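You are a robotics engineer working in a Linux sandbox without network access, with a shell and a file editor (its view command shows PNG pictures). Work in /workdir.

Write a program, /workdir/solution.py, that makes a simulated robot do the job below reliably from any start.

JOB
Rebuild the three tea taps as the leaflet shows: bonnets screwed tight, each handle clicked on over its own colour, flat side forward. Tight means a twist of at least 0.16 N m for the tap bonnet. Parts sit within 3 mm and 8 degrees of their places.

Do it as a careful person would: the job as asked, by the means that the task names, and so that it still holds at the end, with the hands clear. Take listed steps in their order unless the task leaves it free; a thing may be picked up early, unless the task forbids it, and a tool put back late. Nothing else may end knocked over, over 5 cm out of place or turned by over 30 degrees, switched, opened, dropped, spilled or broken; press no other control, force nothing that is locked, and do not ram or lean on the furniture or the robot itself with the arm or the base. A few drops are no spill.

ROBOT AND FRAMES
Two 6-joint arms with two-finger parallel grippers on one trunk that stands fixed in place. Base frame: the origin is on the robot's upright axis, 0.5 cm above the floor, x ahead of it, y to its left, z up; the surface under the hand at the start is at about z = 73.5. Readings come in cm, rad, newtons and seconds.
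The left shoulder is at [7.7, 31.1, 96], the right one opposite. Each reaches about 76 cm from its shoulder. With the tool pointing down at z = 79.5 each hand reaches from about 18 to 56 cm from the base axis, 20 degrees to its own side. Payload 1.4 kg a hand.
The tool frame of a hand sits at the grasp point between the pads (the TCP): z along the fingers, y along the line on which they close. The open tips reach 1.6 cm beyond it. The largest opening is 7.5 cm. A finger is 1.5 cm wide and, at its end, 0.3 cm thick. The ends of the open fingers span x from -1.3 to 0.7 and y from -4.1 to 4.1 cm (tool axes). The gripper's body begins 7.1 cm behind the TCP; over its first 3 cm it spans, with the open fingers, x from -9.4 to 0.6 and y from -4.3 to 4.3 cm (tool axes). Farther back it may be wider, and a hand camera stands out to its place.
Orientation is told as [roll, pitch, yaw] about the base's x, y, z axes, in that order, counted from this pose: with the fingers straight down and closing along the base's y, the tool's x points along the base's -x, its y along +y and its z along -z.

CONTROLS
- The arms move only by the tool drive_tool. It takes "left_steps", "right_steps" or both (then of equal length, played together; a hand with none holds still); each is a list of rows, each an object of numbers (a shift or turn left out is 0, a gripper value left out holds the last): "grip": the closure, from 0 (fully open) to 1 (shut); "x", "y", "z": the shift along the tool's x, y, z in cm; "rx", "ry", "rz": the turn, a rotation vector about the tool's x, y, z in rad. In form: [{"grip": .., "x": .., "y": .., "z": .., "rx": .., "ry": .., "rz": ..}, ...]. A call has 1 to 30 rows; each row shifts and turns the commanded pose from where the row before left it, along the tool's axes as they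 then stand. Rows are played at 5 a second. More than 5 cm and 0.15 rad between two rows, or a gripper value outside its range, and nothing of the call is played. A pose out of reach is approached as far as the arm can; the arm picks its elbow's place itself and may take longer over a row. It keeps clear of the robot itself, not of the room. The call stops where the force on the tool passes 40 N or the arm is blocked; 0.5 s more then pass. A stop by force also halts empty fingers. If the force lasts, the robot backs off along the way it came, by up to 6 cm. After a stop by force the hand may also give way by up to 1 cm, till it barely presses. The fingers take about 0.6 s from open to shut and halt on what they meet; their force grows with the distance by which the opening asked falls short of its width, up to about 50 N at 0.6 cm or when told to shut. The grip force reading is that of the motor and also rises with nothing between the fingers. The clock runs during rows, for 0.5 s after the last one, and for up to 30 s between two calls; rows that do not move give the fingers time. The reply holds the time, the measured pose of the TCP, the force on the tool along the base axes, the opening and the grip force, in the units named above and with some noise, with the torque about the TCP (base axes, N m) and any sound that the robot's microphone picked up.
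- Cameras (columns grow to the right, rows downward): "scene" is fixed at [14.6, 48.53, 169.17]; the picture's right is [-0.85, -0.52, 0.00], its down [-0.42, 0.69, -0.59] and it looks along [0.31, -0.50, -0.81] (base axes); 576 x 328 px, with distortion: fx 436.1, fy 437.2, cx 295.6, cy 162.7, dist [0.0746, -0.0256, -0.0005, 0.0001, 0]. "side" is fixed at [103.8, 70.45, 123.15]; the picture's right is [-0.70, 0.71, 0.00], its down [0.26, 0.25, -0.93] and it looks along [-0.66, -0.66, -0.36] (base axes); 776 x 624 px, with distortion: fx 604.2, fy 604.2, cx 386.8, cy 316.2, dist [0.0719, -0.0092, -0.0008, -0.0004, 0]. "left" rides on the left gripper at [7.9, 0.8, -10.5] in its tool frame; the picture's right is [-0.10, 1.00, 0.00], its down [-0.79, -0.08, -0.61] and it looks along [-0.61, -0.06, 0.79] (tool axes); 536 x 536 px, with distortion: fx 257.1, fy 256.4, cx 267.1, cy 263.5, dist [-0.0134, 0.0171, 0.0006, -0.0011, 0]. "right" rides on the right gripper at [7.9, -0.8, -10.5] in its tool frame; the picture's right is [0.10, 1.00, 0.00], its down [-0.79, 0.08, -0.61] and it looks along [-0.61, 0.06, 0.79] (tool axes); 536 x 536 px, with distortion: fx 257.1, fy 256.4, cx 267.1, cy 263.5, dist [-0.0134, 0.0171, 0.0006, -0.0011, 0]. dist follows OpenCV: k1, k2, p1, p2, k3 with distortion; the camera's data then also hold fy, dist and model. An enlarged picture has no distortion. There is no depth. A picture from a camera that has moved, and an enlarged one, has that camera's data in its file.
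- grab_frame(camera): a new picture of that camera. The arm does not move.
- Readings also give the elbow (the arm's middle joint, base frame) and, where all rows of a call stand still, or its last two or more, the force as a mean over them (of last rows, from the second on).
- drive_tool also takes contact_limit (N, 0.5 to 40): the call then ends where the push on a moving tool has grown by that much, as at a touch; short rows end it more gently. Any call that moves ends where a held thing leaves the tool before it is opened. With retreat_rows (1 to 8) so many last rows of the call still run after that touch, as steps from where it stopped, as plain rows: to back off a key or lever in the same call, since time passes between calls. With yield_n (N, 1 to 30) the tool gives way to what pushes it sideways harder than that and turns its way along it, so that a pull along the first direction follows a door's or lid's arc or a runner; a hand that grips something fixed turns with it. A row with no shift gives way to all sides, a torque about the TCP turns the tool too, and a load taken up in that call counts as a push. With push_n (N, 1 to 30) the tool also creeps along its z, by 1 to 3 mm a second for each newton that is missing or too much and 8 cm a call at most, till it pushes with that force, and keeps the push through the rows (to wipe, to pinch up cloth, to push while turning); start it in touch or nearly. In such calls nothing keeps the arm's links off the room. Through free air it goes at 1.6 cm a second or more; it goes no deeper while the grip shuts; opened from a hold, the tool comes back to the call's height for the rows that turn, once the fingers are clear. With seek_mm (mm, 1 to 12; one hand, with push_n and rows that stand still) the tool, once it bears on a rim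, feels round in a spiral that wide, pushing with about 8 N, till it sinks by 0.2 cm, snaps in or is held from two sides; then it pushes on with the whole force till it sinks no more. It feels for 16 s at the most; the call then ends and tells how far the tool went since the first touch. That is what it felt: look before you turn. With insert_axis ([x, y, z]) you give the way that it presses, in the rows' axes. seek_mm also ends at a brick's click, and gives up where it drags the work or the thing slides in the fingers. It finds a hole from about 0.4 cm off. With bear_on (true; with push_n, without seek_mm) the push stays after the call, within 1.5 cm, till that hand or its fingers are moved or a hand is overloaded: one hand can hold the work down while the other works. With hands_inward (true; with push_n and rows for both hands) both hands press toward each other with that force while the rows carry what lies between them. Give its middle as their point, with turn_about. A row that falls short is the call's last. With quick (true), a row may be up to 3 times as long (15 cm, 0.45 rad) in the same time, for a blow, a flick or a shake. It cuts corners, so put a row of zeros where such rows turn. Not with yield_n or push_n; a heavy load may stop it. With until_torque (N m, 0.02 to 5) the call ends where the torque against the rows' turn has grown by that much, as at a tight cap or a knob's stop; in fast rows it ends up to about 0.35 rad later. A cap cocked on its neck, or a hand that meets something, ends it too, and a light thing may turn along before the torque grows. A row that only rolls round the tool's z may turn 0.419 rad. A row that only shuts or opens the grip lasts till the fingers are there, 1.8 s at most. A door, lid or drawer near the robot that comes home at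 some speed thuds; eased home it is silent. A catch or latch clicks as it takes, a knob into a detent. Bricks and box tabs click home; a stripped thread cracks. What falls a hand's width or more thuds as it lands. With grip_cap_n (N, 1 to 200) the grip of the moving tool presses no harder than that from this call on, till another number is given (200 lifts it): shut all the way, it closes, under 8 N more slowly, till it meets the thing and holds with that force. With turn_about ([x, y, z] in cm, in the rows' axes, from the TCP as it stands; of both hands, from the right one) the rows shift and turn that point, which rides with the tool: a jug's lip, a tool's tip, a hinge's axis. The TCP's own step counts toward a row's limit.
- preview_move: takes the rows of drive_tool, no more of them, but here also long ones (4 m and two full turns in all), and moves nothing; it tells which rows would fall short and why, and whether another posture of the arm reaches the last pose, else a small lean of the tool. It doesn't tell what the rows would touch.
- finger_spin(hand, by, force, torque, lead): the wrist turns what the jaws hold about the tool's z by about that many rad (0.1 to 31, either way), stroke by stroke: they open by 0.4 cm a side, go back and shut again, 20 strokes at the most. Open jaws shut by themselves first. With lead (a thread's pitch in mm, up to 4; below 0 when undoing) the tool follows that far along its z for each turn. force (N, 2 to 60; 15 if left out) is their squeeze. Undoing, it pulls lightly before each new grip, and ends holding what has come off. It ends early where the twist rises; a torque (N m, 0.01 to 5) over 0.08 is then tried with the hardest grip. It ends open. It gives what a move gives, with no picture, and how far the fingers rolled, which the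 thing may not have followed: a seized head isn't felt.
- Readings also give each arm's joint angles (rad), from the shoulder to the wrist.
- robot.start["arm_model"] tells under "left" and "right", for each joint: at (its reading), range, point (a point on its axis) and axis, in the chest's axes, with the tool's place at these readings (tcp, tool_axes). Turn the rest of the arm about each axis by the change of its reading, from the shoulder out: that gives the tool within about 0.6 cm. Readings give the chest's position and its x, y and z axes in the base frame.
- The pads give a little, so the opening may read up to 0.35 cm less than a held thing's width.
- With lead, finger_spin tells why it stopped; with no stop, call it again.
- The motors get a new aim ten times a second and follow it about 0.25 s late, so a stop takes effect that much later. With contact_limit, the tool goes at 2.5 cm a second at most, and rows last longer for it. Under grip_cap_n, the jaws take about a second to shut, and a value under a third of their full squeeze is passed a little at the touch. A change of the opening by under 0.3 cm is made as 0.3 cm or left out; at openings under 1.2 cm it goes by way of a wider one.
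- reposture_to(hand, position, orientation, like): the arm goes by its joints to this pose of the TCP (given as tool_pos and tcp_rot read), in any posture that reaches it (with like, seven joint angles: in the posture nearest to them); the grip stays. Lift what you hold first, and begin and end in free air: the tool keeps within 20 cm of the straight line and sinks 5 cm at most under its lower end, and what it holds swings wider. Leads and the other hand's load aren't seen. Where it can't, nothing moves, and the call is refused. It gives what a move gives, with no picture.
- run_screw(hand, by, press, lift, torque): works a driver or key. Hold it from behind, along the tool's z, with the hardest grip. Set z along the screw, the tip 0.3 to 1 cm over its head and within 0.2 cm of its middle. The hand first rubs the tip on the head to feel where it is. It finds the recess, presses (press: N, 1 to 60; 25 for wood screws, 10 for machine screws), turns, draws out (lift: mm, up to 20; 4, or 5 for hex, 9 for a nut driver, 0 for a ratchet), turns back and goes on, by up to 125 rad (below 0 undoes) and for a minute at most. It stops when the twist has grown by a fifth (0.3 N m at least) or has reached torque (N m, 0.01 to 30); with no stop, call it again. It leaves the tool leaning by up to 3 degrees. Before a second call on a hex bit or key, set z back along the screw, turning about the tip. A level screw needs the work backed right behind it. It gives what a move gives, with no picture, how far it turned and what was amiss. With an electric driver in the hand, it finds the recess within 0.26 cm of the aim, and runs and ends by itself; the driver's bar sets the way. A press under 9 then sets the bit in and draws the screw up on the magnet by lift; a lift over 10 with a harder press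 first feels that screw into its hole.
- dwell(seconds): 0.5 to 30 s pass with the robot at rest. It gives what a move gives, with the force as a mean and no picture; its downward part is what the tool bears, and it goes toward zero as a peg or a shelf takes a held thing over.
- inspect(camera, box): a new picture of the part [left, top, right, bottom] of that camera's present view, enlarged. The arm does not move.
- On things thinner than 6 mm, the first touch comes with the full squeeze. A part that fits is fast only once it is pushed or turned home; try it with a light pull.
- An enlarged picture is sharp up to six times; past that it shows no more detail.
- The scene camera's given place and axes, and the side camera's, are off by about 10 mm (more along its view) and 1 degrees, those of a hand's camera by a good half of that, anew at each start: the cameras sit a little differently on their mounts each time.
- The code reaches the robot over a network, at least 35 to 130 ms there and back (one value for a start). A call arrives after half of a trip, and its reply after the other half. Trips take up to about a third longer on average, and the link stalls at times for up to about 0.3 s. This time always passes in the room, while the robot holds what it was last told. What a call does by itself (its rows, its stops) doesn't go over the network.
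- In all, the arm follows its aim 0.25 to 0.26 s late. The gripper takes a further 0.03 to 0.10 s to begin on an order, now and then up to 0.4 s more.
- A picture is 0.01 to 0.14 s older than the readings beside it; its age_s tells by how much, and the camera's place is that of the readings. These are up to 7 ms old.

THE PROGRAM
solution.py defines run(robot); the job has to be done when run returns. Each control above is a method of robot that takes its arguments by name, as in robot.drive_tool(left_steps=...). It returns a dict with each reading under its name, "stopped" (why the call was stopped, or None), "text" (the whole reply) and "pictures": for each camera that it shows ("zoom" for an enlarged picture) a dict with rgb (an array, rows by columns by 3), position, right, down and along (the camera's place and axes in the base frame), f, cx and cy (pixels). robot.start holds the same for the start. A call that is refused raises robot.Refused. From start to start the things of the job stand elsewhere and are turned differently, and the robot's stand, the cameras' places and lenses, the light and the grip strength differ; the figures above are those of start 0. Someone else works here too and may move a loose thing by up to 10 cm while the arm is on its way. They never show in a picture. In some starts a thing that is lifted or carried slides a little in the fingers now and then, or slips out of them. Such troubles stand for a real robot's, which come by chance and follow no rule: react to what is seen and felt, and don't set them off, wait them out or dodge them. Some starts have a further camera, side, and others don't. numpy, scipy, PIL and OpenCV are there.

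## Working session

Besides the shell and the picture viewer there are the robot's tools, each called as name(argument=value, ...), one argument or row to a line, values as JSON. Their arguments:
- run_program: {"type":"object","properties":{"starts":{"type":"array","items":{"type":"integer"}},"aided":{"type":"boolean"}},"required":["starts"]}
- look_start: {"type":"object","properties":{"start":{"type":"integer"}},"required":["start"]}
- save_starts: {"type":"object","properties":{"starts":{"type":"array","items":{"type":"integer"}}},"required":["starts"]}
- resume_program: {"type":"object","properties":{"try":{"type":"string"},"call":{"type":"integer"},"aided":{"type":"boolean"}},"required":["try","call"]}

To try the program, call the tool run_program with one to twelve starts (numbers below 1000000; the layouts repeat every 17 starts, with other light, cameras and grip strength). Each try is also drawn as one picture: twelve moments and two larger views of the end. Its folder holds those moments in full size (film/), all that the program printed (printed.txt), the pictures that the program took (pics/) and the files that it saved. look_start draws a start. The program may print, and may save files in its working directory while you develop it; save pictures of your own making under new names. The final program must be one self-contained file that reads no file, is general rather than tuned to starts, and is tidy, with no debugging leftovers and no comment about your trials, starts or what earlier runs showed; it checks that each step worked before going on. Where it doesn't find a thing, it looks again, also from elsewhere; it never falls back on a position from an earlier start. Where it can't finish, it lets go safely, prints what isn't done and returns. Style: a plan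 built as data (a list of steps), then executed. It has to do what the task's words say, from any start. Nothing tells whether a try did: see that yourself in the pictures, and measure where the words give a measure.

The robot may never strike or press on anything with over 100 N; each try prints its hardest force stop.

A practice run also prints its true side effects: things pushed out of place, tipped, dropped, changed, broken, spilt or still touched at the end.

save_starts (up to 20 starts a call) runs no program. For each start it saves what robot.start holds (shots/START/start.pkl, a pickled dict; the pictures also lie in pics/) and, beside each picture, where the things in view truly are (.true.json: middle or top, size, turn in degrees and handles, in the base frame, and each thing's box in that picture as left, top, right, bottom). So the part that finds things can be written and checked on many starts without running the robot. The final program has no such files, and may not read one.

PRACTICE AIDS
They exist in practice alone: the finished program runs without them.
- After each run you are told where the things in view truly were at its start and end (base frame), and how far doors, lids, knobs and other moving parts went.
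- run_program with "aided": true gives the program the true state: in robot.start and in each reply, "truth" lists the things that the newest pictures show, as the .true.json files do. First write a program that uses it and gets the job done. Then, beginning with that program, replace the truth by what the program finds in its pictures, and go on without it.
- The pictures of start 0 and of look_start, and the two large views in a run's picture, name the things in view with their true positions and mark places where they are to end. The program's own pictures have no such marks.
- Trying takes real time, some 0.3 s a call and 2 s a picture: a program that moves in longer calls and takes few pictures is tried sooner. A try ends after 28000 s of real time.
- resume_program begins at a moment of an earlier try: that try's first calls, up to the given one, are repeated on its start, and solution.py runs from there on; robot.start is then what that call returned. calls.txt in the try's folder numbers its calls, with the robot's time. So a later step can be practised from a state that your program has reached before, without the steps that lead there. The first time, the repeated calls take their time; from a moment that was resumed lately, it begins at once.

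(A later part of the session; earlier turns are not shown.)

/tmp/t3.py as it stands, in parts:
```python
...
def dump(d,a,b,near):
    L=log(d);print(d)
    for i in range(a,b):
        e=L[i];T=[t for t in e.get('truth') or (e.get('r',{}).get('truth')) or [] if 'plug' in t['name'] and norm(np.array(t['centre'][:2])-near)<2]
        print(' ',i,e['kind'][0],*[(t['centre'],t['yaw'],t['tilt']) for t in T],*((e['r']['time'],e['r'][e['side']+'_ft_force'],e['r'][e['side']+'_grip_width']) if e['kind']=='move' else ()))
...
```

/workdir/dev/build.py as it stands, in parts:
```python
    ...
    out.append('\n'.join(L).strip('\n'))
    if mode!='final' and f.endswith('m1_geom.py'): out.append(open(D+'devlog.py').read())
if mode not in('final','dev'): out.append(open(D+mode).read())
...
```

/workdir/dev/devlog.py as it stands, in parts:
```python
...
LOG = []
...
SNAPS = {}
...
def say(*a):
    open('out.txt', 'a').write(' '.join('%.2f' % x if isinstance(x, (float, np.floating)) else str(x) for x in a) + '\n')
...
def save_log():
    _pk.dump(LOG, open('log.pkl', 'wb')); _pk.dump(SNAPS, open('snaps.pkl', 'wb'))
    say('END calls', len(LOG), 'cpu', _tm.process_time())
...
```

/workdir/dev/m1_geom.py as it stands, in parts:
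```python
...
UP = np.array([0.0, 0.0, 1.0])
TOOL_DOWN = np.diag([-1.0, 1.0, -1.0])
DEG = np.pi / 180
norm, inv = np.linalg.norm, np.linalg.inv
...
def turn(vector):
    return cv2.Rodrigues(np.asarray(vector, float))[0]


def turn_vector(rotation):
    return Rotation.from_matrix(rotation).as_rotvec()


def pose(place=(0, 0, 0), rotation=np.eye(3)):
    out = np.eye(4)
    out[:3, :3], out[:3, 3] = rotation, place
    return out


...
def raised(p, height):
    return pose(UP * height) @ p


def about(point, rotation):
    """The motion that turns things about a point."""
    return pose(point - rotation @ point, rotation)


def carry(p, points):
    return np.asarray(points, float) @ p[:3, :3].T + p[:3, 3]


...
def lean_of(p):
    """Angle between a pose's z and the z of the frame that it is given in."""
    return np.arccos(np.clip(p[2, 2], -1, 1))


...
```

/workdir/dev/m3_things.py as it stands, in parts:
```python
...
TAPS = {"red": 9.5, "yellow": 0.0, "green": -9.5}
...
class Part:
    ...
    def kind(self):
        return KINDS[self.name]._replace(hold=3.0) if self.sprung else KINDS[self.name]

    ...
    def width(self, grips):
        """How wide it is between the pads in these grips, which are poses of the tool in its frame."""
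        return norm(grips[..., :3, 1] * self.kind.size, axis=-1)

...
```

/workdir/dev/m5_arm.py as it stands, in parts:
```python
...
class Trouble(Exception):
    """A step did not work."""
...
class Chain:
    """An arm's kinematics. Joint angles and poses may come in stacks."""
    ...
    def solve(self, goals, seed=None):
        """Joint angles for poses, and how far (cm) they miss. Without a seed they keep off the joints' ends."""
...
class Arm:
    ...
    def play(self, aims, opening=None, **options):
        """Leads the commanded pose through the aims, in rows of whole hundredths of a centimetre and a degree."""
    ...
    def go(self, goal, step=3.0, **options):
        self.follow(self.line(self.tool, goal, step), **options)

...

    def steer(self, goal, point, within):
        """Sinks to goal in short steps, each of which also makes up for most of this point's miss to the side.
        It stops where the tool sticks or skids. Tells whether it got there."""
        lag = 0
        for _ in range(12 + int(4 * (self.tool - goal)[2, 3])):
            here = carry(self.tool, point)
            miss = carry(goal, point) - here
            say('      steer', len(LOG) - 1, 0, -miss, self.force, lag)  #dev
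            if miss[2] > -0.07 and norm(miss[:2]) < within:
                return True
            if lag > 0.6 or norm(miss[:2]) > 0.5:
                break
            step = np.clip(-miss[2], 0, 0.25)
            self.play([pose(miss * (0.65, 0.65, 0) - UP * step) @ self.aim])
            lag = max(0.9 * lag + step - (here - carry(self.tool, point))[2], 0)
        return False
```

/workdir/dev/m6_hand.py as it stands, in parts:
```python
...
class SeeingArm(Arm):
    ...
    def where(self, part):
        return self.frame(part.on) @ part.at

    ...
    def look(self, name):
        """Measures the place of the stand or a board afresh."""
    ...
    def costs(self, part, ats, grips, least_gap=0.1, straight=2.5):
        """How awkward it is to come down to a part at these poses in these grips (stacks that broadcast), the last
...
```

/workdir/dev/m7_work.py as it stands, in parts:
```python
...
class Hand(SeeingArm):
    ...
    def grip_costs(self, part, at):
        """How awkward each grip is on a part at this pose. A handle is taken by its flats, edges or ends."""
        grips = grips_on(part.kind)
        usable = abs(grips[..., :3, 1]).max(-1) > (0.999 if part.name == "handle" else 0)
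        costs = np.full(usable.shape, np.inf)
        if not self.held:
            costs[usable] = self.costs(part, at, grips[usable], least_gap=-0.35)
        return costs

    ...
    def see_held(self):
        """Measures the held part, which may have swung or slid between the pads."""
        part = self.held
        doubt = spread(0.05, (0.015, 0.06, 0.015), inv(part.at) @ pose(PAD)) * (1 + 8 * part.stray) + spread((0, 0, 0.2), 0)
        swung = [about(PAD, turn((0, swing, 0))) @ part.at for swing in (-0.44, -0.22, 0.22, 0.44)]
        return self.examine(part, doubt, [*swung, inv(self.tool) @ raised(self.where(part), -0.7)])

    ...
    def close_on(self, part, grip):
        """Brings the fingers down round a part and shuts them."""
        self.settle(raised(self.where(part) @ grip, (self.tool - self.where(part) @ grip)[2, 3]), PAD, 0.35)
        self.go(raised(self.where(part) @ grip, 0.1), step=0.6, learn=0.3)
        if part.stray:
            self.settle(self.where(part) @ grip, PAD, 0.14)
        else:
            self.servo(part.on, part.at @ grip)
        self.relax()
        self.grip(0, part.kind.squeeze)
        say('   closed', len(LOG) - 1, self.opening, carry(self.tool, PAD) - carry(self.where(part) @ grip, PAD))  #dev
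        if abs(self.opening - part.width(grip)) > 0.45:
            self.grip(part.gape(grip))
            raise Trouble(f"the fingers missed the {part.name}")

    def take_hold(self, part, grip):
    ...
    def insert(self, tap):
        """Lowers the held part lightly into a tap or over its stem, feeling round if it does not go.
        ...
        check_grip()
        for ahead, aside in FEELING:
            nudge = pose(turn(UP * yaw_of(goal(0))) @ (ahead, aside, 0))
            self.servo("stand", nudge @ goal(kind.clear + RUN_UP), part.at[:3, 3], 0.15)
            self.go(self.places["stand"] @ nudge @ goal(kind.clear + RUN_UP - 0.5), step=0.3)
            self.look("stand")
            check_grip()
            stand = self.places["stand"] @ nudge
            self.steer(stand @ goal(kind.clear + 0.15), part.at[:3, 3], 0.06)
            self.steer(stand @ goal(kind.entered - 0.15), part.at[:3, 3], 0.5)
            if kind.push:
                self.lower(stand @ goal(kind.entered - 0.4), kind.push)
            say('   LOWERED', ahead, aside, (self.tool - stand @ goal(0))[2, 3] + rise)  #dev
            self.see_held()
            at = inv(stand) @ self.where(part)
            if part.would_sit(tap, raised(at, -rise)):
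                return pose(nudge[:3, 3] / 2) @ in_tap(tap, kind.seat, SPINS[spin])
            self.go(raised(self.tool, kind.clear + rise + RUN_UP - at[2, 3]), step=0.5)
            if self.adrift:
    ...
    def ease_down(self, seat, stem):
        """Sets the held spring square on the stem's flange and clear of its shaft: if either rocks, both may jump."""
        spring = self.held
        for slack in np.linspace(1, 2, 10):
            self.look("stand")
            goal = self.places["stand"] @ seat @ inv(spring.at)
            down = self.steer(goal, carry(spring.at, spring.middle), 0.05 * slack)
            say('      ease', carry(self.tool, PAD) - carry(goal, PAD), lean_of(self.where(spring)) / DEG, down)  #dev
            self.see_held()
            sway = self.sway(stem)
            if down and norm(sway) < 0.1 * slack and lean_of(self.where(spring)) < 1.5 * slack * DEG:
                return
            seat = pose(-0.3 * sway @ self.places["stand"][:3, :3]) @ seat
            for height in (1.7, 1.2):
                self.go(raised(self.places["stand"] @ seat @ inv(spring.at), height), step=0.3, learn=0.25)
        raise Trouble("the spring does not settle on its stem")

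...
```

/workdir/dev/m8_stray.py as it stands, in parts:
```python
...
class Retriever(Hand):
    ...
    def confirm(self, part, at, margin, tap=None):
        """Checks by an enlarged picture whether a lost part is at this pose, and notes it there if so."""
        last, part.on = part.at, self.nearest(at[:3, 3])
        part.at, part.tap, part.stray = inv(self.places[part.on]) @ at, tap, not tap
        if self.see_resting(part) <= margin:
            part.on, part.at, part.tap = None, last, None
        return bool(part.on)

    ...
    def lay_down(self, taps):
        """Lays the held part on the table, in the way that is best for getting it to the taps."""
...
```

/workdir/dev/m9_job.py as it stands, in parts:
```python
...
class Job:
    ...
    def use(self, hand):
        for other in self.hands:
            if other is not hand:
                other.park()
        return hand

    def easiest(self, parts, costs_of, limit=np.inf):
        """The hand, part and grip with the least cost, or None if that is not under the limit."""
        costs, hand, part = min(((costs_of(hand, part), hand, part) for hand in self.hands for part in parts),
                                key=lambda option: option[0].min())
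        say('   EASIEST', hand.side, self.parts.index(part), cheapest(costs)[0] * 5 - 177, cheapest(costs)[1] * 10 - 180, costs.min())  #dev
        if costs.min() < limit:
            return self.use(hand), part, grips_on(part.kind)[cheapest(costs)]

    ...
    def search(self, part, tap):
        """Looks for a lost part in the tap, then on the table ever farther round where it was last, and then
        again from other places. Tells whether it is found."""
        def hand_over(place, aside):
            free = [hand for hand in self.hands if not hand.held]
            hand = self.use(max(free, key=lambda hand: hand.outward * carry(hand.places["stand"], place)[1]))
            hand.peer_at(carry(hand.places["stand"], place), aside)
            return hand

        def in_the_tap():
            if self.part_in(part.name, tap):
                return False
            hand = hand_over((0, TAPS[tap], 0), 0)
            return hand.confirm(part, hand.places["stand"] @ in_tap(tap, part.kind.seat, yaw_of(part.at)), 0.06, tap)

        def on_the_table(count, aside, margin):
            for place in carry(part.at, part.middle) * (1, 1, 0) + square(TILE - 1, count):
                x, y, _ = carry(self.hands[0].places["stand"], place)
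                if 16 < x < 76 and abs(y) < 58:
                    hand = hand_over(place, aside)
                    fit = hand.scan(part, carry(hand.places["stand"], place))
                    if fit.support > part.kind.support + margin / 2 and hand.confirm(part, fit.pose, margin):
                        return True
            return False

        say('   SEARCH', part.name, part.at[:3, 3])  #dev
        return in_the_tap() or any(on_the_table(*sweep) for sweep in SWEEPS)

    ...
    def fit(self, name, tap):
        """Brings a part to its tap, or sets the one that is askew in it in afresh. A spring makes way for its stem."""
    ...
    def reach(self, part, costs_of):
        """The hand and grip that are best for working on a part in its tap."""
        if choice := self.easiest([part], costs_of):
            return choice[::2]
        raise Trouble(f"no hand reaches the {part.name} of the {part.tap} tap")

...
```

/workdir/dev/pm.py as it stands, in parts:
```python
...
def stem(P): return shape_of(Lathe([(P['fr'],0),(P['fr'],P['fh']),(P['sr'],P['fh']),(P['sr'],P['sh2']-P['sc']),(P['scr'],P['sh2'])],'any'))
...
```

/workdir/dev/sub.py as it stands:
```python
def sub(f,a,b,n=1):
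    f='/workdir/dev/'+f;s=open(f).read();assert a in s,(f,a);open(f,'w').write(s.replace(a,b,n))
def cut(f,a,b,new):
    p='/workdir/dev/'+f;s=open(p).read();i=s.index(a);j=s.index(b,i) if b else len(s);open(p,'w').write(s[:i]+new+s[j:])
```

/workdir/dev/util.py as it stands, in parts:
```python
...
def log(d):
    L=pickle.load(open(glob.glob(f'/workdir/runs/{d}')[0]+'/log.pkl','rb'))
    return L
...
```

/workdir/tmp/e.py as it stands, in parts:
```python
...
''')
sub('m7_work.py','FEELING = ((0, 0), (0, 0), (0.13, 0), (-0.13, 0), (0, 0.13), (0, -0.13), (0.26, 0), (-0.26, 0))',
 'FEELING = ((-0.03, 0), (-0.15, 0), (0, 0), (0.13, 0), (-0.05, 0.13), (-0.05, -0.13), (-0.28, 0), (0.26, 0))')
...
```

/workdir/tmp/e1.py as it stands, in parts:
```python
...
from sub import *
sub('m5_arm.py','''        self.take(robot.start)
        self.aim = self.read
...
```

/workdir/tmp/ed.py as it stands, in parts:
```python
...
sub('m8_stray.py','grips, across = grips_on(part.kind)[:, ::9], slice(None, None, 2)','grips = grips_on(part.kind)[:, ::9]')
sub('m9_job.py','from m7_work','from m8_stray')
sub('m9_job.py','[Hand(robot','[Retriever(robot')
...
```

```bash
cd /workdir && awk '/CYC green 2/,/CYC green 3/' runs/039_start332/out.txt | cut -c1-220
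```

```text
CYC green 2 True
STEP 99 call 1674 fit spring green attempt 0
   EASIEST right 6 18 100 0.32
   REGAIN 1674 [ 0.03 -0.05  0.05  0.    0.   -0.  ] 2.96
   look 1676 stand 0.65 558 shift [ 0.03 -0.02 -0.02] [ 0.03  0.05 -0.01]
   look 1678 stand 0.65 588 shift [-0.04  0.02 -0.08] [-0.01 -0.06  0.05]
   servo miss [-0.07  0.03 -0.15]
   examine 1679 spring stand 0.53 157 moved [0.02 0.01 0.05] [-0.21  0.68 -2.22] alt 0 TRUE [50.6, -10.7, 83.6] tilt 2 yaw -148.0 d [ 0.1  0.2 -0. ]
   look 1681 stand 0.64 585 shift [ 0.03 -0.05 -0.  ] [-0.11  0.06 -0.23]
   servo miss [ 0.02 -0.01 -0.08]
   closed 1684 1.44 [-0.03  0.01  0.13]
   REGAIN 1686 [ 0.03 -0.03 -0.06  0.    0.   -0.  ] 1.44
   !! 1687 1586.70 None thud
   look 1688 stand 0.65 535 shift [-0.01 -0.04  0.04] [ 0.09 -0.01  0.12]
   examine 1689 spring right 0.46 307 moved [-0.03 -0.    0.02] [ 0.24 -1.    0.  ] alt 0 TRUE [50.4, -10.7, 90.0] tilt 1 yaw -149.0 d [ 0.1  0.2 -0.1]
   look 1692 stand 0.65 539 shift [-0.    0.04 -0.02] [-0.06  0.09  0.08]
   servo miss [ 0.07 -0.03 -0.04]
   look 1694 stand 0.65 556 shift [-0.01  0.    0.  ] [ 0.01 -0.08 -0.01]
   examine 1695 spring right 0.47 305 moved [-0.02 -0.01  0.03] [ 0.54 -0.22  0.03] alt 0 TRUE [50.6, -10.8, 88.2] tilt 0 yaw -149.0 d [ 0.   0.2 -0. ]
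      steer 1695 0 [-0.08  0.03  0.76] [0.5 0.6 0.5] 0
      steer 1696 0 [-0.01  0.05  0.66] [-0.1  0.3 -0.2] 0.15
      steer 1697 0 [-0.01  0.05  0.37] [ 1.1 -0.1  0.5] 0.10
      steer 1698 0 [-0.07  0.03  0.02] [1.2 0.8 0. ] 0
      steer 1699 0 [-0.08  0.03  0.  ] [ 0.   0.1 -0.1] 0.00
      steer 1700 0 [-0.08 -0.   -0.07] [-0.4  0.5 -0.5] 0
      steer 1701 0 [-0.11 -0.06 -0.27] [-3.6 -0.7 -0.4] 0
      steer 1702 0 [-0.1  -0.06 -0.27] [-2.6 -0.9 -0.6] 0
      steer 1703 0 [ 0.03 -0.01 -0.38] [-2.9 -0.5 -1.2] 0
      steer 1703 0 [ 0.03 -0.01  2.32] [-2.9 -0.5 -1.2] 0
      steer 1704 0 [0.03 0.   2.23] [-0.8  0.   0.4] 0.16
      steer 1705 0 [0.24 0.1  2.26] [0.5 1.1 0.4] 0.42
      steer 1706 0 [0.1  0.03 1.73] [ 1.8  1.9 -0.2] 0.10
      steer 1707 0 [ 0.03 -0.03  1.37] [0.9 1.4 0.2] 0
      steer 1708 0 [-0.04 -0.05  1.04] [-0.5 -0.4  0.4] 0
      steer 1709 0 [ 0.04 -0.02  0.98] [0.9 0.3 1.3] 0.19
      steer 1710 0 [0.11 0.   0.82] [ 0.7 -0.4  0.6] 0.25
      steer 1711 0 [0.09 0.01 0.63] [1.9 1.2 0.2] 0.29
      steer 1712 0 [-0.05 -0.06  0.13] [-1.   0.1  0.4] 0.02
      steer 1713 0 [ 0.   -0.04  0.13] [-0.2 -1.2 -0.6] 0.15
      steer 1714 0 [ 0.04 -0.02  0.16] [-0.9 -0.4  0.2] 0.29
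      steer 1715 0 [ 0.07 -0.    0.04] [0.6 0.3 0.1] 0.30
   LOWERED 0 0 10.48
   examine 1716 spring right 0.45 180 moved [-0.01 -0.    0.  ] [-0.44  0.56  0.14] alt 0 TRUE [50.7, -10.8, 84.8] tilt 1 yaw -149.0 d [ 0.1  0.2 -0. ]
   look 1717 stand 0.65 601 shift [ 0.    0.01 -0.01] [ 0.07 -0.07 -0.06]
      steer 1717 0 [ 0.05 -0.03  1.13] [0.6 0.3 0.1] 0
      steer 1718 0 [ 0.   -0.04  0.9 ] [ 0.9 -0.8  0.5] 0.02
      steer 1719 0 [ 0.09 -0.01  0.72] [-0.2  0.9  0.6] 0.09
      steer 1720 0 [ 0.07 -0.02  0.52] [0.1 0.5 1.4] 0.12
      steer 1721 0 [-0.   -0.05  0.17] [-0.9  0.2  0.8] 0.02
      steer 1722 0 [-0.04 -0.07  0.05] [ 0.8 -0.1 -0.8] 0.07
      steer 1723 0 [-0.05 -0.07 -0.03] [ 1.2  0.6 -0.4] 0.04
      steer 1724 0 [-0.04 -0.07 -0.17] [-0.8  0.  -0.1] 0
      steer 1725 0 [-0.04 -0.07 -0.17] [-1.  1.  0.] 0.00
      steer 1726 0 [-0.07 -0.08 -0.25] [-1.3 -0.2 -0.1] 0
      steer 1727 0 [-0.07 -0.08 -0.24] [-1.3 -0.7 -0.6] 0.01
      steer 1728 0 [-0.07 -0.07 -0.26] [-0.6 -0.9  0. ] 0
      steer 1729 0 [-0.06 -0.07 -0.26] [-3.  -1.6  1.8] 0
      steer 1730 0 [-0.06 -0.07 -0.26] [-2.6 -1.2 -0.3] 0.00
      steer 1731 0 [-0.06 -0.07 -0.26] [-2.1 -1.1  0.4] 0.00
      steer 1732 0 [-0.05 -0.02 -0.25] [-2.1 -0.7  0.3] 0.01
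      ease [-0.04 -0.01 -0.25] 1.07 False
   examine 1734 spring right 0.50 186 moved [ 0.01 -0.    0.01] [ 0.17 -0.41 -0.03] alt 0 TRUE [50.6, -10.8, 83.4] tilt 0 yaw -149.0 d [ 0.1  0.2 -0. ]
      SWAY 1735 [0.17 0.08 0.  ] 0.00 TRUE [50.3, -1.2, 83.9] tilt 0 yaw -123.0 d [ 0.4 -9.3 -0. ]
   look 1738 stand 0.66 598 shift [0.03 0.04 0.01] [-0.08  0.    0.04]
      steer 1738 0 [ 0.12 -0.04  1.31] [-0.4 -0.8 -0.7] 0
      steer 1739 0 [ 0.1  -0.03  1.13] [ 3.7  2.  -0.2] 0.07
      steer 1740 0 [ 0.05 -0.05  0.95] [1.8 0.7 0.8] 0.12
      steer 1741 0 [0.   0.01 0.73] [ 0.9  0.5 -0.3] 0.14
      steer 1742 0 [0.03 0.03 0.54] [ 0.6 -0.7 -0.3] 0.19
      steer 1743 0 [0.06 0.06 0.45] [ 2.2  0.4 -0.1] 0.33
      steer 1744 0 [-0.14 -0.04 -0.03] [ 0.9  0.1 -0.4] 0.07
      steer 1745 0 [-0.15 -0.03 -0.03] [ 1.  -0.2 -0.3] 0.06
      steer 1746 0 [-0.15 -0.03 -0.03] [0.9 0.2 0.8] 0.05
      steer 1747 0 [-0.14 -0.03 -0.03] [-0.5 -0.4 -0.6] 0.05
      steer 1748 0 [0.09 0.07 0.19] [-1.6 -1.3 -0.7] 0.27
      steer 1749 0 [0.09 0.07 0.19] [-0.3 -0.2 -0.2] 0.43
      steer 1750 0 [0.24 0.14 0.21] [0.4 0.4 0.3] 0.60
      steer 1751 0 [ 0.08  0.06 -0.13] [1.8 1.1 0.9] 0.41
      steer 1752 0 [ 0.04  0.04 -0.22] [1.6 0.8 1.2] 0.28
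      steer 1753 0 [ 0.04  0.04 -0.22] [2.8 1.8 1.8] 0.25
      ease [ 0.03  0.04 -0.22] 0.81 True
   examine 1754 spring right 0.53 152 moved [ 0.02  0.02 -0.03] [-0.09  0.64 -0.05] alt 0 TRUE [50.7, -10.8, 83.4] tilt 1 yaw -149.0 d [ 0.   0.2 -0. ]
      SWAY 1755 [-0.1  0.1 -0. ] 0.00 TRUE [50.3, -1.2, 83.9] tilt 0 yaw -123.0 d [ 0.3 -9.4  0. ]
   look 1758 stand 0.64 601 shift [-0.04 -0.01 -0.01] [ 0.02 -0.04 -0.07]
      steer 1758 0 [0.08 0.05 1.31] [-2.  -0.4  0.8] 0
      steer 1759 0 [0.03 0.02 1.13] [ 0.1 -0.4  1.1] 0.07
      steer 1760 0 [0.01 0.01 0.76] [-0.6  0.   0.2] 0
      steer 1761 0 [-0.01  0.    0.57] [0.6 0.1 1.5] 0.06
      steer 1762 0 [0.04 0.02 0.31] [-0.2 -0.6  0.3] 0.04
      steer 1763 0 [0.05 0.03 0.15] [0.  0.4 1.1] 0.13
      steer 1764 0 [ 0.05  0.03 -0.02] [-0.8 -0.2  0.4] 0.10
      steer 1765 0 [-0.01  0.   -0.09] [0.6 0.3 0.4] 0.02
      ease [-0.01  0.   -0.09] 0.15 True
   examine 1766 spring right 0.49 204 moved [ 0.   -0.   -0.02] [-0.52  0.36 -0.04] alt 0 TRUE [50.6, -10.8, 83.6] tilt 1 yaw -149.0 d [ 0.1  0.2 -0.1]
      SWAY 1767 [-0.01  0.09 -0.  ] 0.00 TRUE [50.3, -1.2, 83.9] tilt 0 yaw -123.0 d [ 0.4 -9.4  0. ]
   look 1768 stand 0.63 596 shift [0.04 0.   0.01] [-0.02  0.02  0.07]
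   look 1771 stand 0.64 572 shift [-0.05 -0.01 -0.02] [-0.02  0.1   0.09]
   examine 1772 spring stand 0.54 196 moved [-0.04  0.01 -0.22] [ 0.12 -1.64  0.19] alt 0 TRUE [50.6, -10.8, 83.4] tilt 2 yaw -149.0 d [-0.   0.2 -0.1]
   NOW [-0.05 -0.05  9.03] 1 -79
   examine 1773 stem stand 0.38 92 moved [-0.05 -0.37 -0.23] [  3.29 -42.49   9.02] alt 37 TRUE [50.3, -1.2, 83.9] tilt 0 yaw -123.0 d [ 0.2 -9.7 -0.2]
TROUBLE 1773 a part did not stay in the green tap
CYC green 3 False
```

```bash
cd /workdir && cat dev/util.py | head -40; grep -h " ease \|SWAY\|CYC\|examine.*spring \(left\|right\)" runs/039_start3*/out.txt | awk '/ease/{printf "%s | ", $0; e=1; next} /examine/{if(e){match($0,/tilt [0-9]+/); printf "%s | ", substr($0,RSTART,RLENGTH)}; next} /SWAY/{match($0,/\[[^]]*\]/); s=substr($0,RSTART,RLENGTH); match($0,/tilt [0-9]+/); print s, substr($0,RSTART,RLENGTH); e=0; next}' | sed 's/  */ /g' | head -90
```

```text
import pickle,numpy as np,cv2,glob,sys,os
sys.path.insert(0,'/workdir')
from PIL import Image
np.set_printoptions(precision=3,suppress=True,linewidth=200)
def pics(d): return [e for e in pickle.load(open(f'/workdir/runs/{d}/log.pkl','rb')) if e['kind']=='pic']
def show(ims,out='a',cols=3,labels=None,flip=True,h=None):
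    L=[]
    for k,i in enumerate(ims):
        i=np.ascontiguousarray(i[::-1,::-1] if flip else i).copy()
        if h: i=cv2.resize(i,(int(i.shape[1]*h/i.shape[0]),h),interpolation=cv2.INTER_AREA if h<i.shape[0] else cv2.INTER_CUBIC)
        if labels is not None:
            cv2.putText(i,str(labels[k]),(4,16),0,.5,(0,0,0),3);cv2.putText(i,str(labels[k]),(4,16),0,.5,(255,255,0),1)
        L.append(i)
    W=max(i.shape[1] for i in L);H=max(i.shape[0] for i in L);cols=min(cols,len(L));M=np.zeros((H*((len(L)+cols-1)//cols),W*cols,3),np.uint8)
    for k,i in enumerate(L): M[k//cols*H:k//cols*H+i.shape[0],k%cols*W:k%cols*W+i.shape[1]]=i
    Image.fromarray(M).save(f'/workdir/tmp/{out}.png')
def overlay(view,shape,at,cam,others=(),col=(0,255,0),k=1,im=None,spacing=4):
    from m4_vision import Trace,Sight
    if im is None: im=cv2.resize(view.rgb,None,fx=k,fy=k,interpolation=cv2.INTER_CUBIC)
    t=Trace(shape,at,Sight(view,cam,others),spacing)
    for p in t.pixels: cv2.circle(im,tuple((((p+.5)*k-.5)*16).astype(int).tolist()),10,col,-1,cv2.LINE_AA,4)
    return im
def undist(p):
    K=np.array([[p['f'],0,p['cx']-.3],[0,p.get('fy',p['f']),p['cy']-.3],[0,0,1]]);K2=K.copy();K2[1,1]=p['f']
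    return {**p,'rgb':cv2.undistort(p['rgb'],K,np.array(p['dist'],float),None,K2)}
def plot(series,out='a',W=1400,H=170):
    ims=[]
    for S in series:
        im=np.full((H,W,3),255,np.uint8);lo=min(np.min(s) for s in S);hi=max(np.max(s) for s in S)+1e-9
        Y=lambda s:H-8-(np.array(s)-lo)/(hi-lo)*(H-16)
        cv2.line(im,(0,int(Y(0))),(W,int(Y(0))),(200,200,200));cv2.line(im,(0,H-1),(W,H-1),(0,0,0))
        for s,c in zip(S,[(0,0,255),(255,0,0),(0,160,0),(0,0,0)]):
            p=np.c_[np.linspace(50,W-5,len(s)),Y(s)].astype(np.int32);cv2.polylines(im,[p],False,c,1,cv2.LINE_AA)
            for q in p: cv2.circle(im,tuple(q.tolist()),2,c,-1)
        cv2.putText(im,'%.3g'%hi,(0,14),0,.4,(0,0,0));cv2.putText(im,'%.3g'%lo,(0,H-6),0,.4,(0,0,0));ims.append(im)
    Image.fromarray(np.vstack(ims)).save(f'/workdir/tmp/{out}.png')
def log(d):
    L=pickle.load(open(glob.glob(f'/workdir/runs/{d}')[0]+'/log.pkl','rb'))
    return L
def rgb(e):
 ease [-0.06 0.01 -0.09] 1.36 True | tilt 2 | [ 0. 0.05 -0.03] tilt 1
 ease [-0.02 0.01 -0.07] 0.49 True | tilt 1 | [ 0.01 0.01 -0.01] tilt 0
 ease [-0.03 0.02 -0.15] 0.91 True | tilt 2 | [ 0.04 -0.02 -0.04] tilt 0
 ease [ 0.03 -0. 0.03] 0.25 True | tilt 1 | [ 0.01 -0.05 -0.02] tilt 0
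 ease [-0.01 -0.02 -0.05] 0.73 True | tilt 1 | [ 0.02 0.01 -0.03] tilt 0
 ease [-0.01 -0.03 0. ] 0.92 True | tilt 1 | [ 0. 0.05 -0.02] tilt 0
 ease [-0.01 0.04 -0.11] 0.92 True | tilt 1 | [ 0.01 0.03 -0.02] tilt 1
 ease [ 0.01 -0.03 -0.17] 1.04 True | tilt 1 | [-0. -0.01 -0.02] tilt 0
 ease [ 0.03 0.02 -0.06] 2.56 True | tilt 2 | [ 0.11 -0. -0.01] tilt 0
 ease [ 0.02 0.04 -0.02] 0.17 True | tilt 3 | [ 0.02 -0.06 -0.01] tilt 0
 ease [-0. 0.04 0.01] 0.35 True | tilt 1 | [ 0.16 -0.05 -0.01] tilt 0
 ease [ 0.04 0.02 -0.11] 0.72 False | tilt 1 | [ 0.03 -0.06 -0.02] tilt 0
 ease [-0.03 0.03 -0.11] 0.53 True | tilt 2 | [ 0.05 0. -0.02] tilt 0
 ease [-0.04 -0. -0.11] 0.28 True | tilt 1 | [-0.02 -0.01 -0.02] tilt 0
 ease [ 0.03 0.03 -0.12] 0.79 True | tilt 0 | [-0. -0.02 -0.02] tilt 0
 ease [ 0.02 0.06 -0.11] 0.89 False | tilt 0 | [ 0.02 -0.03 -0.01] tilt 0
 ease [ 0.03 -0. -0.06] 0.65 True | tilt 2 | [ 0.02 -0.02 -0.01] tilt 0
 ease [ 0.07 -0.03 -0.13] 0.57 False | tilt 0 | [-0. -0.05 -0.03] tilt 0
 ease [-0.05 0.01 -0.05] 0.27 True | tilt 2 | [ 0.02 -0.04 -0.01] tilt 0
 ease [ 0.02 -0. -0.1 ] 0.74 True | tilt 0 | [ 0.02 -0.05 -0.02] tilt 0
 ease [ 0. -0.02 -0.06] 0.42 True | tilt 1 | [ 0.02 -0.06 -0.01] tilt 0
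 ease [0.03 0.03 0.03] 1.59 True | tilt 2 | [ 0.02 0.02 -0.02] tilt 0
 ease [ 0.13 -0.07 -0.07] 5.09 False | tilt 4 | [ 0.11 -0.01 -0.02] tilt 2
 ease [0. 0. 0.04] 0.39 True | tilt 1 | [-0.02 -0.02 -0.03] tilt 0
 ease [ 0.05 -0. -0.08] 1.11 True | tilt 1 | [-0.01 0.01 -0.04] tilt 0
 ease [ 0.02 -0.01 -0.05] 0.14 True | tilt 1 | [-0. 0.02 -0.04] tilt 0
 ease [-0.05 0.01 -0.14] 0.67 True | tilt 1 | [ 0.06 -0.2 -0. ] tilt 0
 ease [ 0.04 0.01 -0.12] 0.12 True | tilt 0 | [ 0.27 -0.16 -0.01] tilt 0
 ease [ 0.19 -0.08 0.03] 1.02 False | tilt 2 | [ 0.16 -0.1 -0.01] tilt 0
 ease [ 0.04 -0.01 -0.41] 0.31 True | tilt 1 | [ 0.14 -0.03 0. ] tilt 0
 ease [-0.01 0.06 -0.09] 0.14 True | tilt 2 | [-0.08 0. -0.01] tilt 0
 ease [-0.01 0.04 0.02] 2.54 True | tilt 2 | [-0.01 0.04 -0.02] tilt 0
 ease [ 0.01 -0. -0.09] 0.17 True | tilt 0 | [-0.02 -0.01 -0.03] tilt 0
 ease [ 0.01 0. -0.02] 0.22 True | tilt 1 | [-0.01 0.01 -0.02] tilt 0
 ease [-0.01 0.02 -0.08] 1.21 True | tilt 1 | [ 0.02 -0.03 -0. ] tilt 0
 ease [-0.01 -0.03 0.06] 0.09 True | tilt 0 | [-0. -0.02 -0.02] tilt 0
 ease [ 0.01 -0.03 -0.03] 0.71 True | tilt 1 | [ 0.02 -0.02 -0.01] tilt 0
 ease [ 0.03 -0.01 -0.04] 0.44 True | tilt 0 | [ 0.01 -0.01 -0.01] tilt 0
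 ease [0.03 0.03 0.01] 0.72 True | tilt 1 | [ 0.04 -0.01 -0.01] tilt 0
 ease [ 0. -0.03 0.04] 1.31 True | tilt 1 | [ 0.08 0.02 -0. ] tilt 0
 ease [ 0.04 0.02 -0.09] 0.20 True | tilt 1 | [ 0.13 0. -0.01] tilt 0
 ease [ 0.02 0.04 -0.13] 1.28 True | tilt 0 | [ 0.01 -0.06 -0.01] tilt 0
 ease [ 0.01 -0. 0.03] 1.01 True | tilt 0 | [-0.1 0.01 -0. ] tilt 2
 ease [0.03 0.02 0.01] 0.23 True | tilt 1 | [-0.07 0.04 0.01] tilt 2
 ease [-0.04 -0.01 -0.25] 1.07 False | tilt 0 | [0.17 0.08 0. ] tilt 0
 ease [ 0.03 0.04 -0.22] 0.81 True | tilt 1 | [-0.1 0.1 -0. ] tilt 0
 ease [-0.01 0. -0.09] 0.15 True | tilt 1 | [-0.01 0.09 -0. ] tilt 0
```

```bash
cd /workdir && cat > /tmp/cog.py <<'EOF'
import sys;sys.path.insert(0,'/workdir/dev')
from v import *
from m5_arm import *
import pickle
np.set_printoptions(precision=1,suppress=True,linewidth=200)
for run,st in (('038_start327',None),('038_start332',None)):
    L=log(run)
    s=pickle.loads(next(iter(pickle.load(open('/workdir/runs/039_start332/snaps.pkl','rb')).values())))[3]
    ch=Chain(s,'left')
    A=[];Q=[]
    for e in L:
        if e['kind']!='move': continue
        r=e['r'];read=pose(r['left_tool_pos'],Rotation.from_euler('xyz',r['left_tcp_rot']).as_matrix()@TOOL_DOWN)
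        q=ch.solve(read,e['q'])[0];a=ch.solve(e['aim'],e['q'])[0];A.append(a);Q.append(q)
    A=np.array(A)*1e3;Q=np.array(Q)*1e3
    dA=np.diff(A,axis=0)
    for j in (0,1,2,3):
        ok=np.array([k>4 and (abs(dA[k-4:k,1])<12).all() and (np.sign(dA[k-4:k,j])==np.sign(dA[k-1,j])).all() and abs(dA[k-4:k,j].sum())>6 for k in range(len(A))])
        for sg in (1,-1):
            m=ok&(np.r_[0,np.sign(dA[:,j])]==sg)
            if m.sum()<30: continue
            e=(A-Q)[m,j];
            for nm,x in (('q',Q[m,j]),('a',A[m,j])):
                per=1/np.linspace(1/80,1/2.5,6000);P=np.array([abs(((e-e.mean())*np.exp(2j*np.pi*x/p)).mean())*2 for p in per]);k=P.argsort()[::-1]
                print(run,j,sg,m.sum(),nm,'lag %.1f sd %.1f'%(e.mean(),e.std()),'best period %.3f amp %.2f'%(per[k[0]],P[k[0]]),'median amp %.2f'%np.median(P))
EOF
OMP_NUM_THREADS=1 python3 /tmp/cog.py
```

```text
038_start327 1 1 208 q lag 11.3 sd 3.6 best period 67.159 amp 1.57 median amp 0.61
038_start327 1 1 208 a lag 11.3 sd 3.6 best period 65.180 amp 1.60 median amp 0.37
038_start327 2 1 331 q lag 9.9 sd 4.5 best period 2.868 amp 1.23 median amp 0.41
038_start327 2 1 331 a lag 9.9 sd 4.5 best period 3.725 amp 1.67 median amp 0.40
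038_start327 3 -1 350 q lag -11.2 sd 4.0 best period 4.537 amp 1.08 median amp 0.32
038_start327 3 -1 350 a lag -11.2 sd 4.0 best period 5.047 amp 1.31 median amp 0.29
038_start332 1 1 129 q lag 10.2 sd 3.4 best period 13.706 amp 1.50 median amp 0.57
038_start332 1 1 129 a lag 10.2 sd 3.4 best period 16.947 amp 1.44 median amp 0.52
038_start332 2 1 346 q lag 10.7 sd 5.0 best period 2.658 amp 1.36 median amp 0.48
038_start332 2 1 346 a lag 10.7 sd 5.0 best period 2.584 amp 1.55 median amp 0.43
038_start332 3 -1 366 q lag -11.1 sd 4.3 best period 3.815 amp 1.20 median amp 0.36
038_start332 3 -1 366 a lag -11.1 sd 4.3 best period 4.738 amp 1.53 median amp 0.33
```

```bash
cd /workdir && python3 - <<'EOF'
import sys; sys.path.insert(0,'dev')
from sub import *
cut('m5_arm.py','    def steer(self',None,'''    def steer(self, goal, point):
        """Sinks to goal in short steps, each of which also makes up for a share of this point's miss to the side
        and of the miss in turn. It stops where the tool sticks or skids."""
        lag = 0
        for _ in range(40):
            here = carry(self.tool, point)
            miss, swing = carry(goal, point) - here, turn_vector((goal @ inv(self.tool))[:3, :3])
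            say('      steer', len(LOG) - 1, 0, -miss, self.force, lag, swing / DEG)  #dev
            if miss[2] > -0.05 or lag > 0.7 or norm(miss[:2]) > 0.5:
                break
            step = min(-miss[2], 0.25)
            self.play([pose(miss * (0.5, 0.5, 0) - UP * step) @ about(here, turn(0.35 * swing)) @ self.aim])
            lag = max(0.9 * lag + step - (here - carry(self.tool, point))[2], 0)
''')
sub('m7_work.py','''            self.steer(stand @ goal(kind.clear + 0.15), part.at[:3, 3], 0.06)
            self.steer(stand @ goal(kind.entered - 0.15), part.at[:3, 3], 0.5)
''','''            self.steer(stand @ goal(kind.entered - 0.15), part.at[:3, 3])
''')
cut('m7_work.py','''        spring = self.held
        for slack in np.linspace(1, 2, 10)''','        raise Trouble("the spring does not settle','''        def square_at(height):
            goal = self.places["stand"] @ raised(seat, height)
            self.steer(goal @ inv(spring.at), carry(spring.at, spring.middle))
            miss = carry(self.where(spring), spring.middle) - carry(goal, spring.middle)
            say('      ease', height, miss, lean_of(self.where(spring)) / DEG)  #dev
            return norm(miss * (1, 1, 0.3)) < 0.06 * slack and lean_of(self.where(spring)) < 0.6 * slack * DEG

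        spring = self.held
        for slack in np.linspace(1, 2.2, 12):
            self.look("stand")
            square = any(square_at(height) for height in (0.12, 0.06, 0, -0.04))
            self.see_held()
            if square:
                sway = self.sway(stem)
                if norm(sway) < 0.1 * slack and lean_of(self.where(spring)) < 2 * slack * DEG:
                    return
                seat = pose(-0.3 * sway @ self.places["stand"][:3, :3]) @ seat
            for height in (1.6, 1.1):
                self.go(self.places["stand"] @ raised(seat, height) @ inv(spring.at), step=0.3, learn=0.25)
''')
sub('m7_work.py','square = any(square_at','settled = any(square_at')
sub('m7_work.py','            if square:\n','            if settled:\n')
# logs in pieces under 40 MB
sub('devlog.py',"_pk.dump(LOG, open('log.pkl', 'wb')); _pk.dump(SNAPS","[_pk.dump(LOG[k:k + 500], open('log%d.pkl' % (k // 500), 'wb')) for k in range(0, len(LOG), 500)]; _pk.dump(SNAPS")
sub('util.py',"""    L=pickle.load(open(glob.glob(f'/workdir/runs/{d}')[0]+'/log.pkl','rb'))
""","""    L=sum((pickle.load(open(f,'rb')) for f in sorted(glob.glob(glob.glob(f'/workdir/runs/{d}')[0]+'/log*.pkl'))),[])
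""")
EOF
grep -n "log.pkl" dev/*.py | cut -c1-120; cat dev/m1_geom.py | sed -n 1,91p | grep -n "^def \|^[A-Z_]* =" ; cat dev/rec.py | head -30; ls runs/032_start332 runs/033_start326 runs/034_start332; ls -la runs/*/log.pkl | awk '{print $5, $9}' | awk '$1>15000000' | tail -40
```

```text
dev/aims.py:3:L=pickle.load(open('/workdir/runs/'+sys.argv[1]+'/log.pkl','rb'))
dev/base0.py:38:def save(): pickle.dump(LOG,open('log.pkl','wb'))
dev/oor.py:5:    try:L=pickle.load(open(d+'/log.pkl','rb'))
dev/util.py:5:def pics(d): return [e for e in pickle.load(open(f'/workdir/runs/{d}/log.pkl','rb')) if e['kind']=='pic']
15:UP = np.array([0.0, 0.0, 1.0])
16:TOOL_DOWN = np.diag([-1.0, 1.0, -1.0])
17:DEG = np.pi / 180
21:def unit(v):
25:def wrap(angle, period=2 * np.pi):
29:def turn(vector):
33:def turn_vector(rotation):
37:def pose(place=(0, 0, 0), rotation=np.eye(3)):
43:def flat_pose(x, y, z, yaw=0.0):
47:def raised(p, height):
51:def about(point, rotation):
56:def carry(p, points):
60:def from_twist(twist):
64:def to_twist(p):
68:def yaw_of(p):
72:def lean_of(p):
77:def align(a, b):
83:def spread(shift, angle, frame=np.eye(4)):
"""rec.py RUNGLOB: compact story of steps with trouble"""
import sys,re,glob
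for d in sorted(glob.glob('/workdir/runs/'+sys.argv[1])):
    print('==',d[-3:]);line='';bad=0;ns=0
    def flush():
        if bad: print(re.sub(' +',' ',line)[:int(sys.argv[2]) if len(sys.argv)>2 else 900])
    for l in open(d+'/out.txt'):
        w=l.replace('[',' ').replace(']',' ').split()
        if not w: continue
        if w[0]=='STEP':
            if w[8]=='0': flush();line=f'{w[3]} {w[4]} {w[5]} {w[6][0]}:';bad=0
        elif w[0]=='DROP': line+=' DROP(%d,%d,%d)'%tuple(round(float(x)) for x in w[-3:])
        elif w[0]=='TROUBLE':
            bad=1
            if 'purpose' not in l: line+=' <%s %s>'%(w[1],' '.join(x for x in w[2:] if x not in('the','tap','in','is','red','green','yellow','into','it','was','of')))
        elif w[0]=='SEARCH': line+=' ?'+w[1][:3];ns=0
        elif w[0]=='SCAN':
            ns+=1
            try: e=max(abs(float(x)) for x in w[4:7])
            except Exception: e=-1
            last=' [%d@%s %s %s°%s]'%(ns,w[1],w[2][1:],w[3],' FALSE' if e>1.5 else '')
            if 0<=e<1.5: line+=last;last=''
        elif w[0]=='EASIEST':
            if ns and last: line+=last
            ns=0
            if bad and w[5]!='inf': line+=' %s%s/%s/%s'%(w[1][0],w[2],w[3],w[5][:3])
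        elif w[0]=='LAY': line+=' LAY%s/%s/%s'%(w[1][:3],w[2],w[3])
        elif w[0]=='!!' and 'force' in l: line+=' FORCE'+w[1]
        elif w[0]=='!!' and 'thud' in l: line+=' thud'+w[1]
        elif w[0]=='NOW' and int(w[4])>4: line+=' now%s/%s°'%(w[3],w[4])
runs/032_start332:
calls.txt
film.png
out.txt
printed.txt
snaps.pkl
solution.py

runs/033_start326:
calls.txt
film.png
printed.txt
solution.py

runs/034_start332:
calls.txt
film.png
printed.txt
solution.py
33404932 runs/026_start203/log.pkl
30732593 runs/026_start204/log.pkl
39624762 runs/026_start205/log.pkl
32410149 runs/026_start206/log.pkl
33203531 runs/026_start208/log.pkl
36994031 runs/026_start210/log.pkl
36841194 runs/026_start211/log.pkl
22202371 runs/027_start200/log.pkl
32772539 runs/027_start205/log.pkl
27308648 runs/027_start206/log.pkl
33635760 runs/027_start207/log.pkl
26767412 runs/027_start208/log.pkl
25950857 runs/027_start211/log.pkl
19359356 runs/029_start200/log.pkl
27997099 runs/029_start208/log.pkl
38167555 runs/030_start300/log.pkl
35152976 runs/030_start301/log.pkl
37146882 runs/030_start303/log.pkl
39453313 runs/030_start304/log.pkl
36998681 runs/030_start306/log.pkl
40307818 runs/030_start307/log.pkl
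38119772 runs/030_start308/log.pkl
38160509 runs/030_start309/log.pkl
35431860 runs/030_start310/log.pkl
40329380 runs/031_start312/log.pkl
36405076 runs/031_start313/log.pkl
35781199 runs/031_start317/log.pkl
36763007 runs/031_start318/log.pkl
40519050 runs/031_start322/log.pkl
40621509 runs/031_start323/log.pkl
40041369 runs/032_start324/log.pkl
34614952 runs/032_start325/log.pkl
34400470 runs/032_start327/log.pkl
36407419 runs/032_start328/log.pkl
40023360 runs/032_start329/log.pkl
39240477 runs/032_start330/log.pkl
34769494 runs/032_start331/log.pkl
38079120 runs/032_start333/log.pkl
36106797 runs/032_start334/log.pkl
33577422 runs/032_start335/log.pkl
```

```bash
cd /workdir && python3 dev/rec.py '03[012]_*' 700
```

```text
== 300
== 301
== 302
== 303
== 304
362 fit spring g: thud405 <409 a part did not stay> ?ste [1@423 .46 97°] [10@460 .57 91°] r4/-107/4.8 LAY1.8/99/0 r4/63/1.2 ?spr [9@585 .44 90°] l8/43/0.7
700 fit spring r: <699 no hand can take spring> <705 no hand can take spring> <711 no hand can take spring> <717 no hand can take spring> <723 no hand can take spring> <729 no hand can take spring>
743 fit bonnet y: <756 bonnet slipped out fingers> ?bon [1@769 .69 0°] r9/28/0.3
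== 305
== 306
50 fit plug y: <56 plug not where> ?plu [1@70 .81 0°] l0/33/0.3
== 307
192 fit plug r: <196 plug not where> ?plu [1@208 .80 1°] l1/28/0.2 now7.03/5°
== 308
== 309
== 310
13 fit plug g: now9.26/49° <80 plug askew> r2/63/1.0 <120 fingers missed plug> r2/98/3.3 <143 plug slipped out fingers> ?plu r2/98/3.3 <171 fingers missed plug> l2/73/1.6 FORCE195 <217 fingers missed plug> r2/93/3.2 <266 fingers missed plug>
600 fit bonnet r: <619 bonnet slipped out fingers> ?bon [1@633 .56 1°] l9/38/0.5
1150 click handle y: <1181 handle not clicked on straight> l14/33/0.5
== 311
== 312
374 fit spring y: <379 spring not where> ?spr [1@395 .49 1°] l8/23/0.4
== 313
== 314
55 fit plug y: <60 plug not where> ?plu [1@76 .75 178°] l0/23/0.3
497 fit spring y: <754 spring does not go> thud988 thud989 <989 spring slipped out fingers> ?spr [38@1143 .11 89°] l6/33/0.6
1201 fit spring r: <1200 no spring for to be found> <1206 no spring for to be found> <1212 no spring for to be found> <1218 no spring for to be found> <1224 no spring for to be found> <1230 no spring for to be found>
1544 fit bonnet g: <1803 bonnet does not go> <2023 bonnet does not go>
== 315
== 316
376 fit spring g: thud412 <440 a part did not stay> ?ste [2@456 .61 99°] r3/73/2.0 r3/73/2.0 <496 stem has moved fingers> <523 stem has moved fingers> LAY1.4/99/0 r3/68/1.1 <771 stem does not go> <832 a part did not stay> ?ste [3@850 .62 93°] r3/108/3.9 LAY1.4/99/0 <877 stem did not stay where laid>
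== 317
445 fit spring y: <450 spring not where> ?spr [1@464 .50 4°] l7/33/0.6
== 318
== 319
== 320
1274 click handle g: <1305 handle not clicked on straight> r12/33/0.2 <1342 handle not clicked on straight> r12/38/0.2
== 321
== 322
== 323
705 fit bonnet y: <710 bonnet not where> ?bon [1@722 .71 0°] r10/28/0.1
== 324
546 fit spring r: <633 spring does not settle on its stem>
== 325
== 326
490 fit spring y: thud547 <551 a part did not stay> ?ste [2@569 .66 98°] l4/128/4.6 <588 fingers missed stem> l4/128/4.7 <615 fingers missed stem> l4/128/4.7 LAY1.7/99/0 <653 stem did not stay where laid> ?ste [1@667 .70 98°] l4/68/0.8 <687 fingers missed stem> l4/68/0.8 <713 fingers missed stem>
== 327
== 328
== 329
== 330
20 fit plug g: <39 plug slipped out fingers> ?plu [1@55 .83 90°] r1/48/0.7
188 seat plug r: <193 stem not where> ?ste [1@207 .76 98°] l3/43/0.7
1096 fit bonnet g: <1103 bonnet not where> ?bon [1@1117 .75 0°] r9/28/0.1
== 331
== 332
468 fit spring y: thud538 thud539 <542 a part did not stay> ?ste [7@590 .27 96°] [16@638 .27 93°] [34@757 .72 99°] l4/108/4.1 LAY1.8/99/0 l4/73/10. r4/98/8.9 LAY1.2/99/0 r4/73/1.0 ?spr [28@1055 .43 102° FALSE] l6/33/0.5
1113 fit spring r: <1112 no hand can take spring> <1118 no hand can take spring> <1124 no hand can take spring> <1130 no hand can take spring> <1136 no hand can take spring> <1142 no hand can take spring>
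== 333
== 334
442 fit spring y: <450 spring not where> ?spr [1@468 .51 1°] l7/33/0.6
== 335
20 fit plug g: <62 a part did not stay> ?plu
```

```bash
cd /workdir && python3 - <<'EOF'
import sys; sys.path.insert(0,'dev')
from sub import *
sub('m7_work.py','''        if abs(self.opening - part.width(grip)) > 0.45:
''','''        if abs(self.opening - part.width(grip)) > 0.45:
            if part.sprung and self.opening > part.width(grip):
                self.go(pose(-1.6 * self.where(part)[:3, 2]) @ self.tool, step=0.3)
''')
sub('m7_work.py','"""Brings the fingers down round a part and shuts them."""','"""Brings the fingers down round a part and shuts them. A spring that is in the way is slid back along its stem."""')
sub('m9_job.py','''                    if fit.support > part.kind.support + margin / 2 and hand.confirm(part, fit.pose, margin):
                        return True
''','''                    if fit.support > part.kind.support + margin / 2 and hand.confirm(part, fit.pose, margin):
                        if any(np.isfinite(other.grip_costs(part, other.where(part))).any() for other in self.hands):
                            return True
                        part.on, part.at = None, last
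''')
sub('m9_job.py','for place in carry(part.at, part.middle)','for place in carry(last, part.middle)')
sub('m9_job.py','''        return in_the_tap() or any''','''        last = part.at
        return in_the_tap() or any''')
sub('m9_job.py','Tells whether it is found."""','Tells whether it is found within reach."""')
EOF
grep -n "self.held" dev/m7_work.py | sed -n 1,8p; python3 dev/build.py dev
```

```text
37:        for sound in re.findall("snap|pop", str(reply.get("heard"))) if self.held else ():
38:            self.held.fast = sound == "snap" and self.held.name == "handle"
42:        if self.held and opening is None:
45:            if self.opening < 0.7 * self.held.width(inv(self.held.at)) - 0.15:
46:                self.lose(self.held, "slipped out of the fingers")
61:        if not self.held:
71:        height = part.kind.lowest + self.rise_under(part, tap) + 0.15 * (part is self.held)
139:            if not (self.see_resting(part) or self.held):
```

```bash
cd /workdir && python3 - <<'EOF'
import sys; sys.path.insert(0,'dev')
from sub import *
sub('m7_work.py','''        if not self.held:
            costs[usable] = self.costs''','''        costs[usable] = self.costs''')
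sub('m9_job.py','''    def easiest(self''','''    def free_hands(self):
        """The empty hands. If there is none, one lays its part down."""
        if all(hand.held for hand in self.hands):
            self.use(self.hands[0]).lay_down(TAPS)
        return [hand for hand in self.hands if not hand.held]

    def easiest(self''')
sub('m9_job.py','for hand in self.hands for part in parts),','for hand in self.free_hands() for part in parts),')
sub('m9_job.py','''            free = [hand for hand in self.hands if not hand.held]
            hand = self.use(max(free, key''','''            hand = self.use(max(self.free_hands(), key''')
EOF
python3 dev/build.py dev
```

```text
(no output)
```

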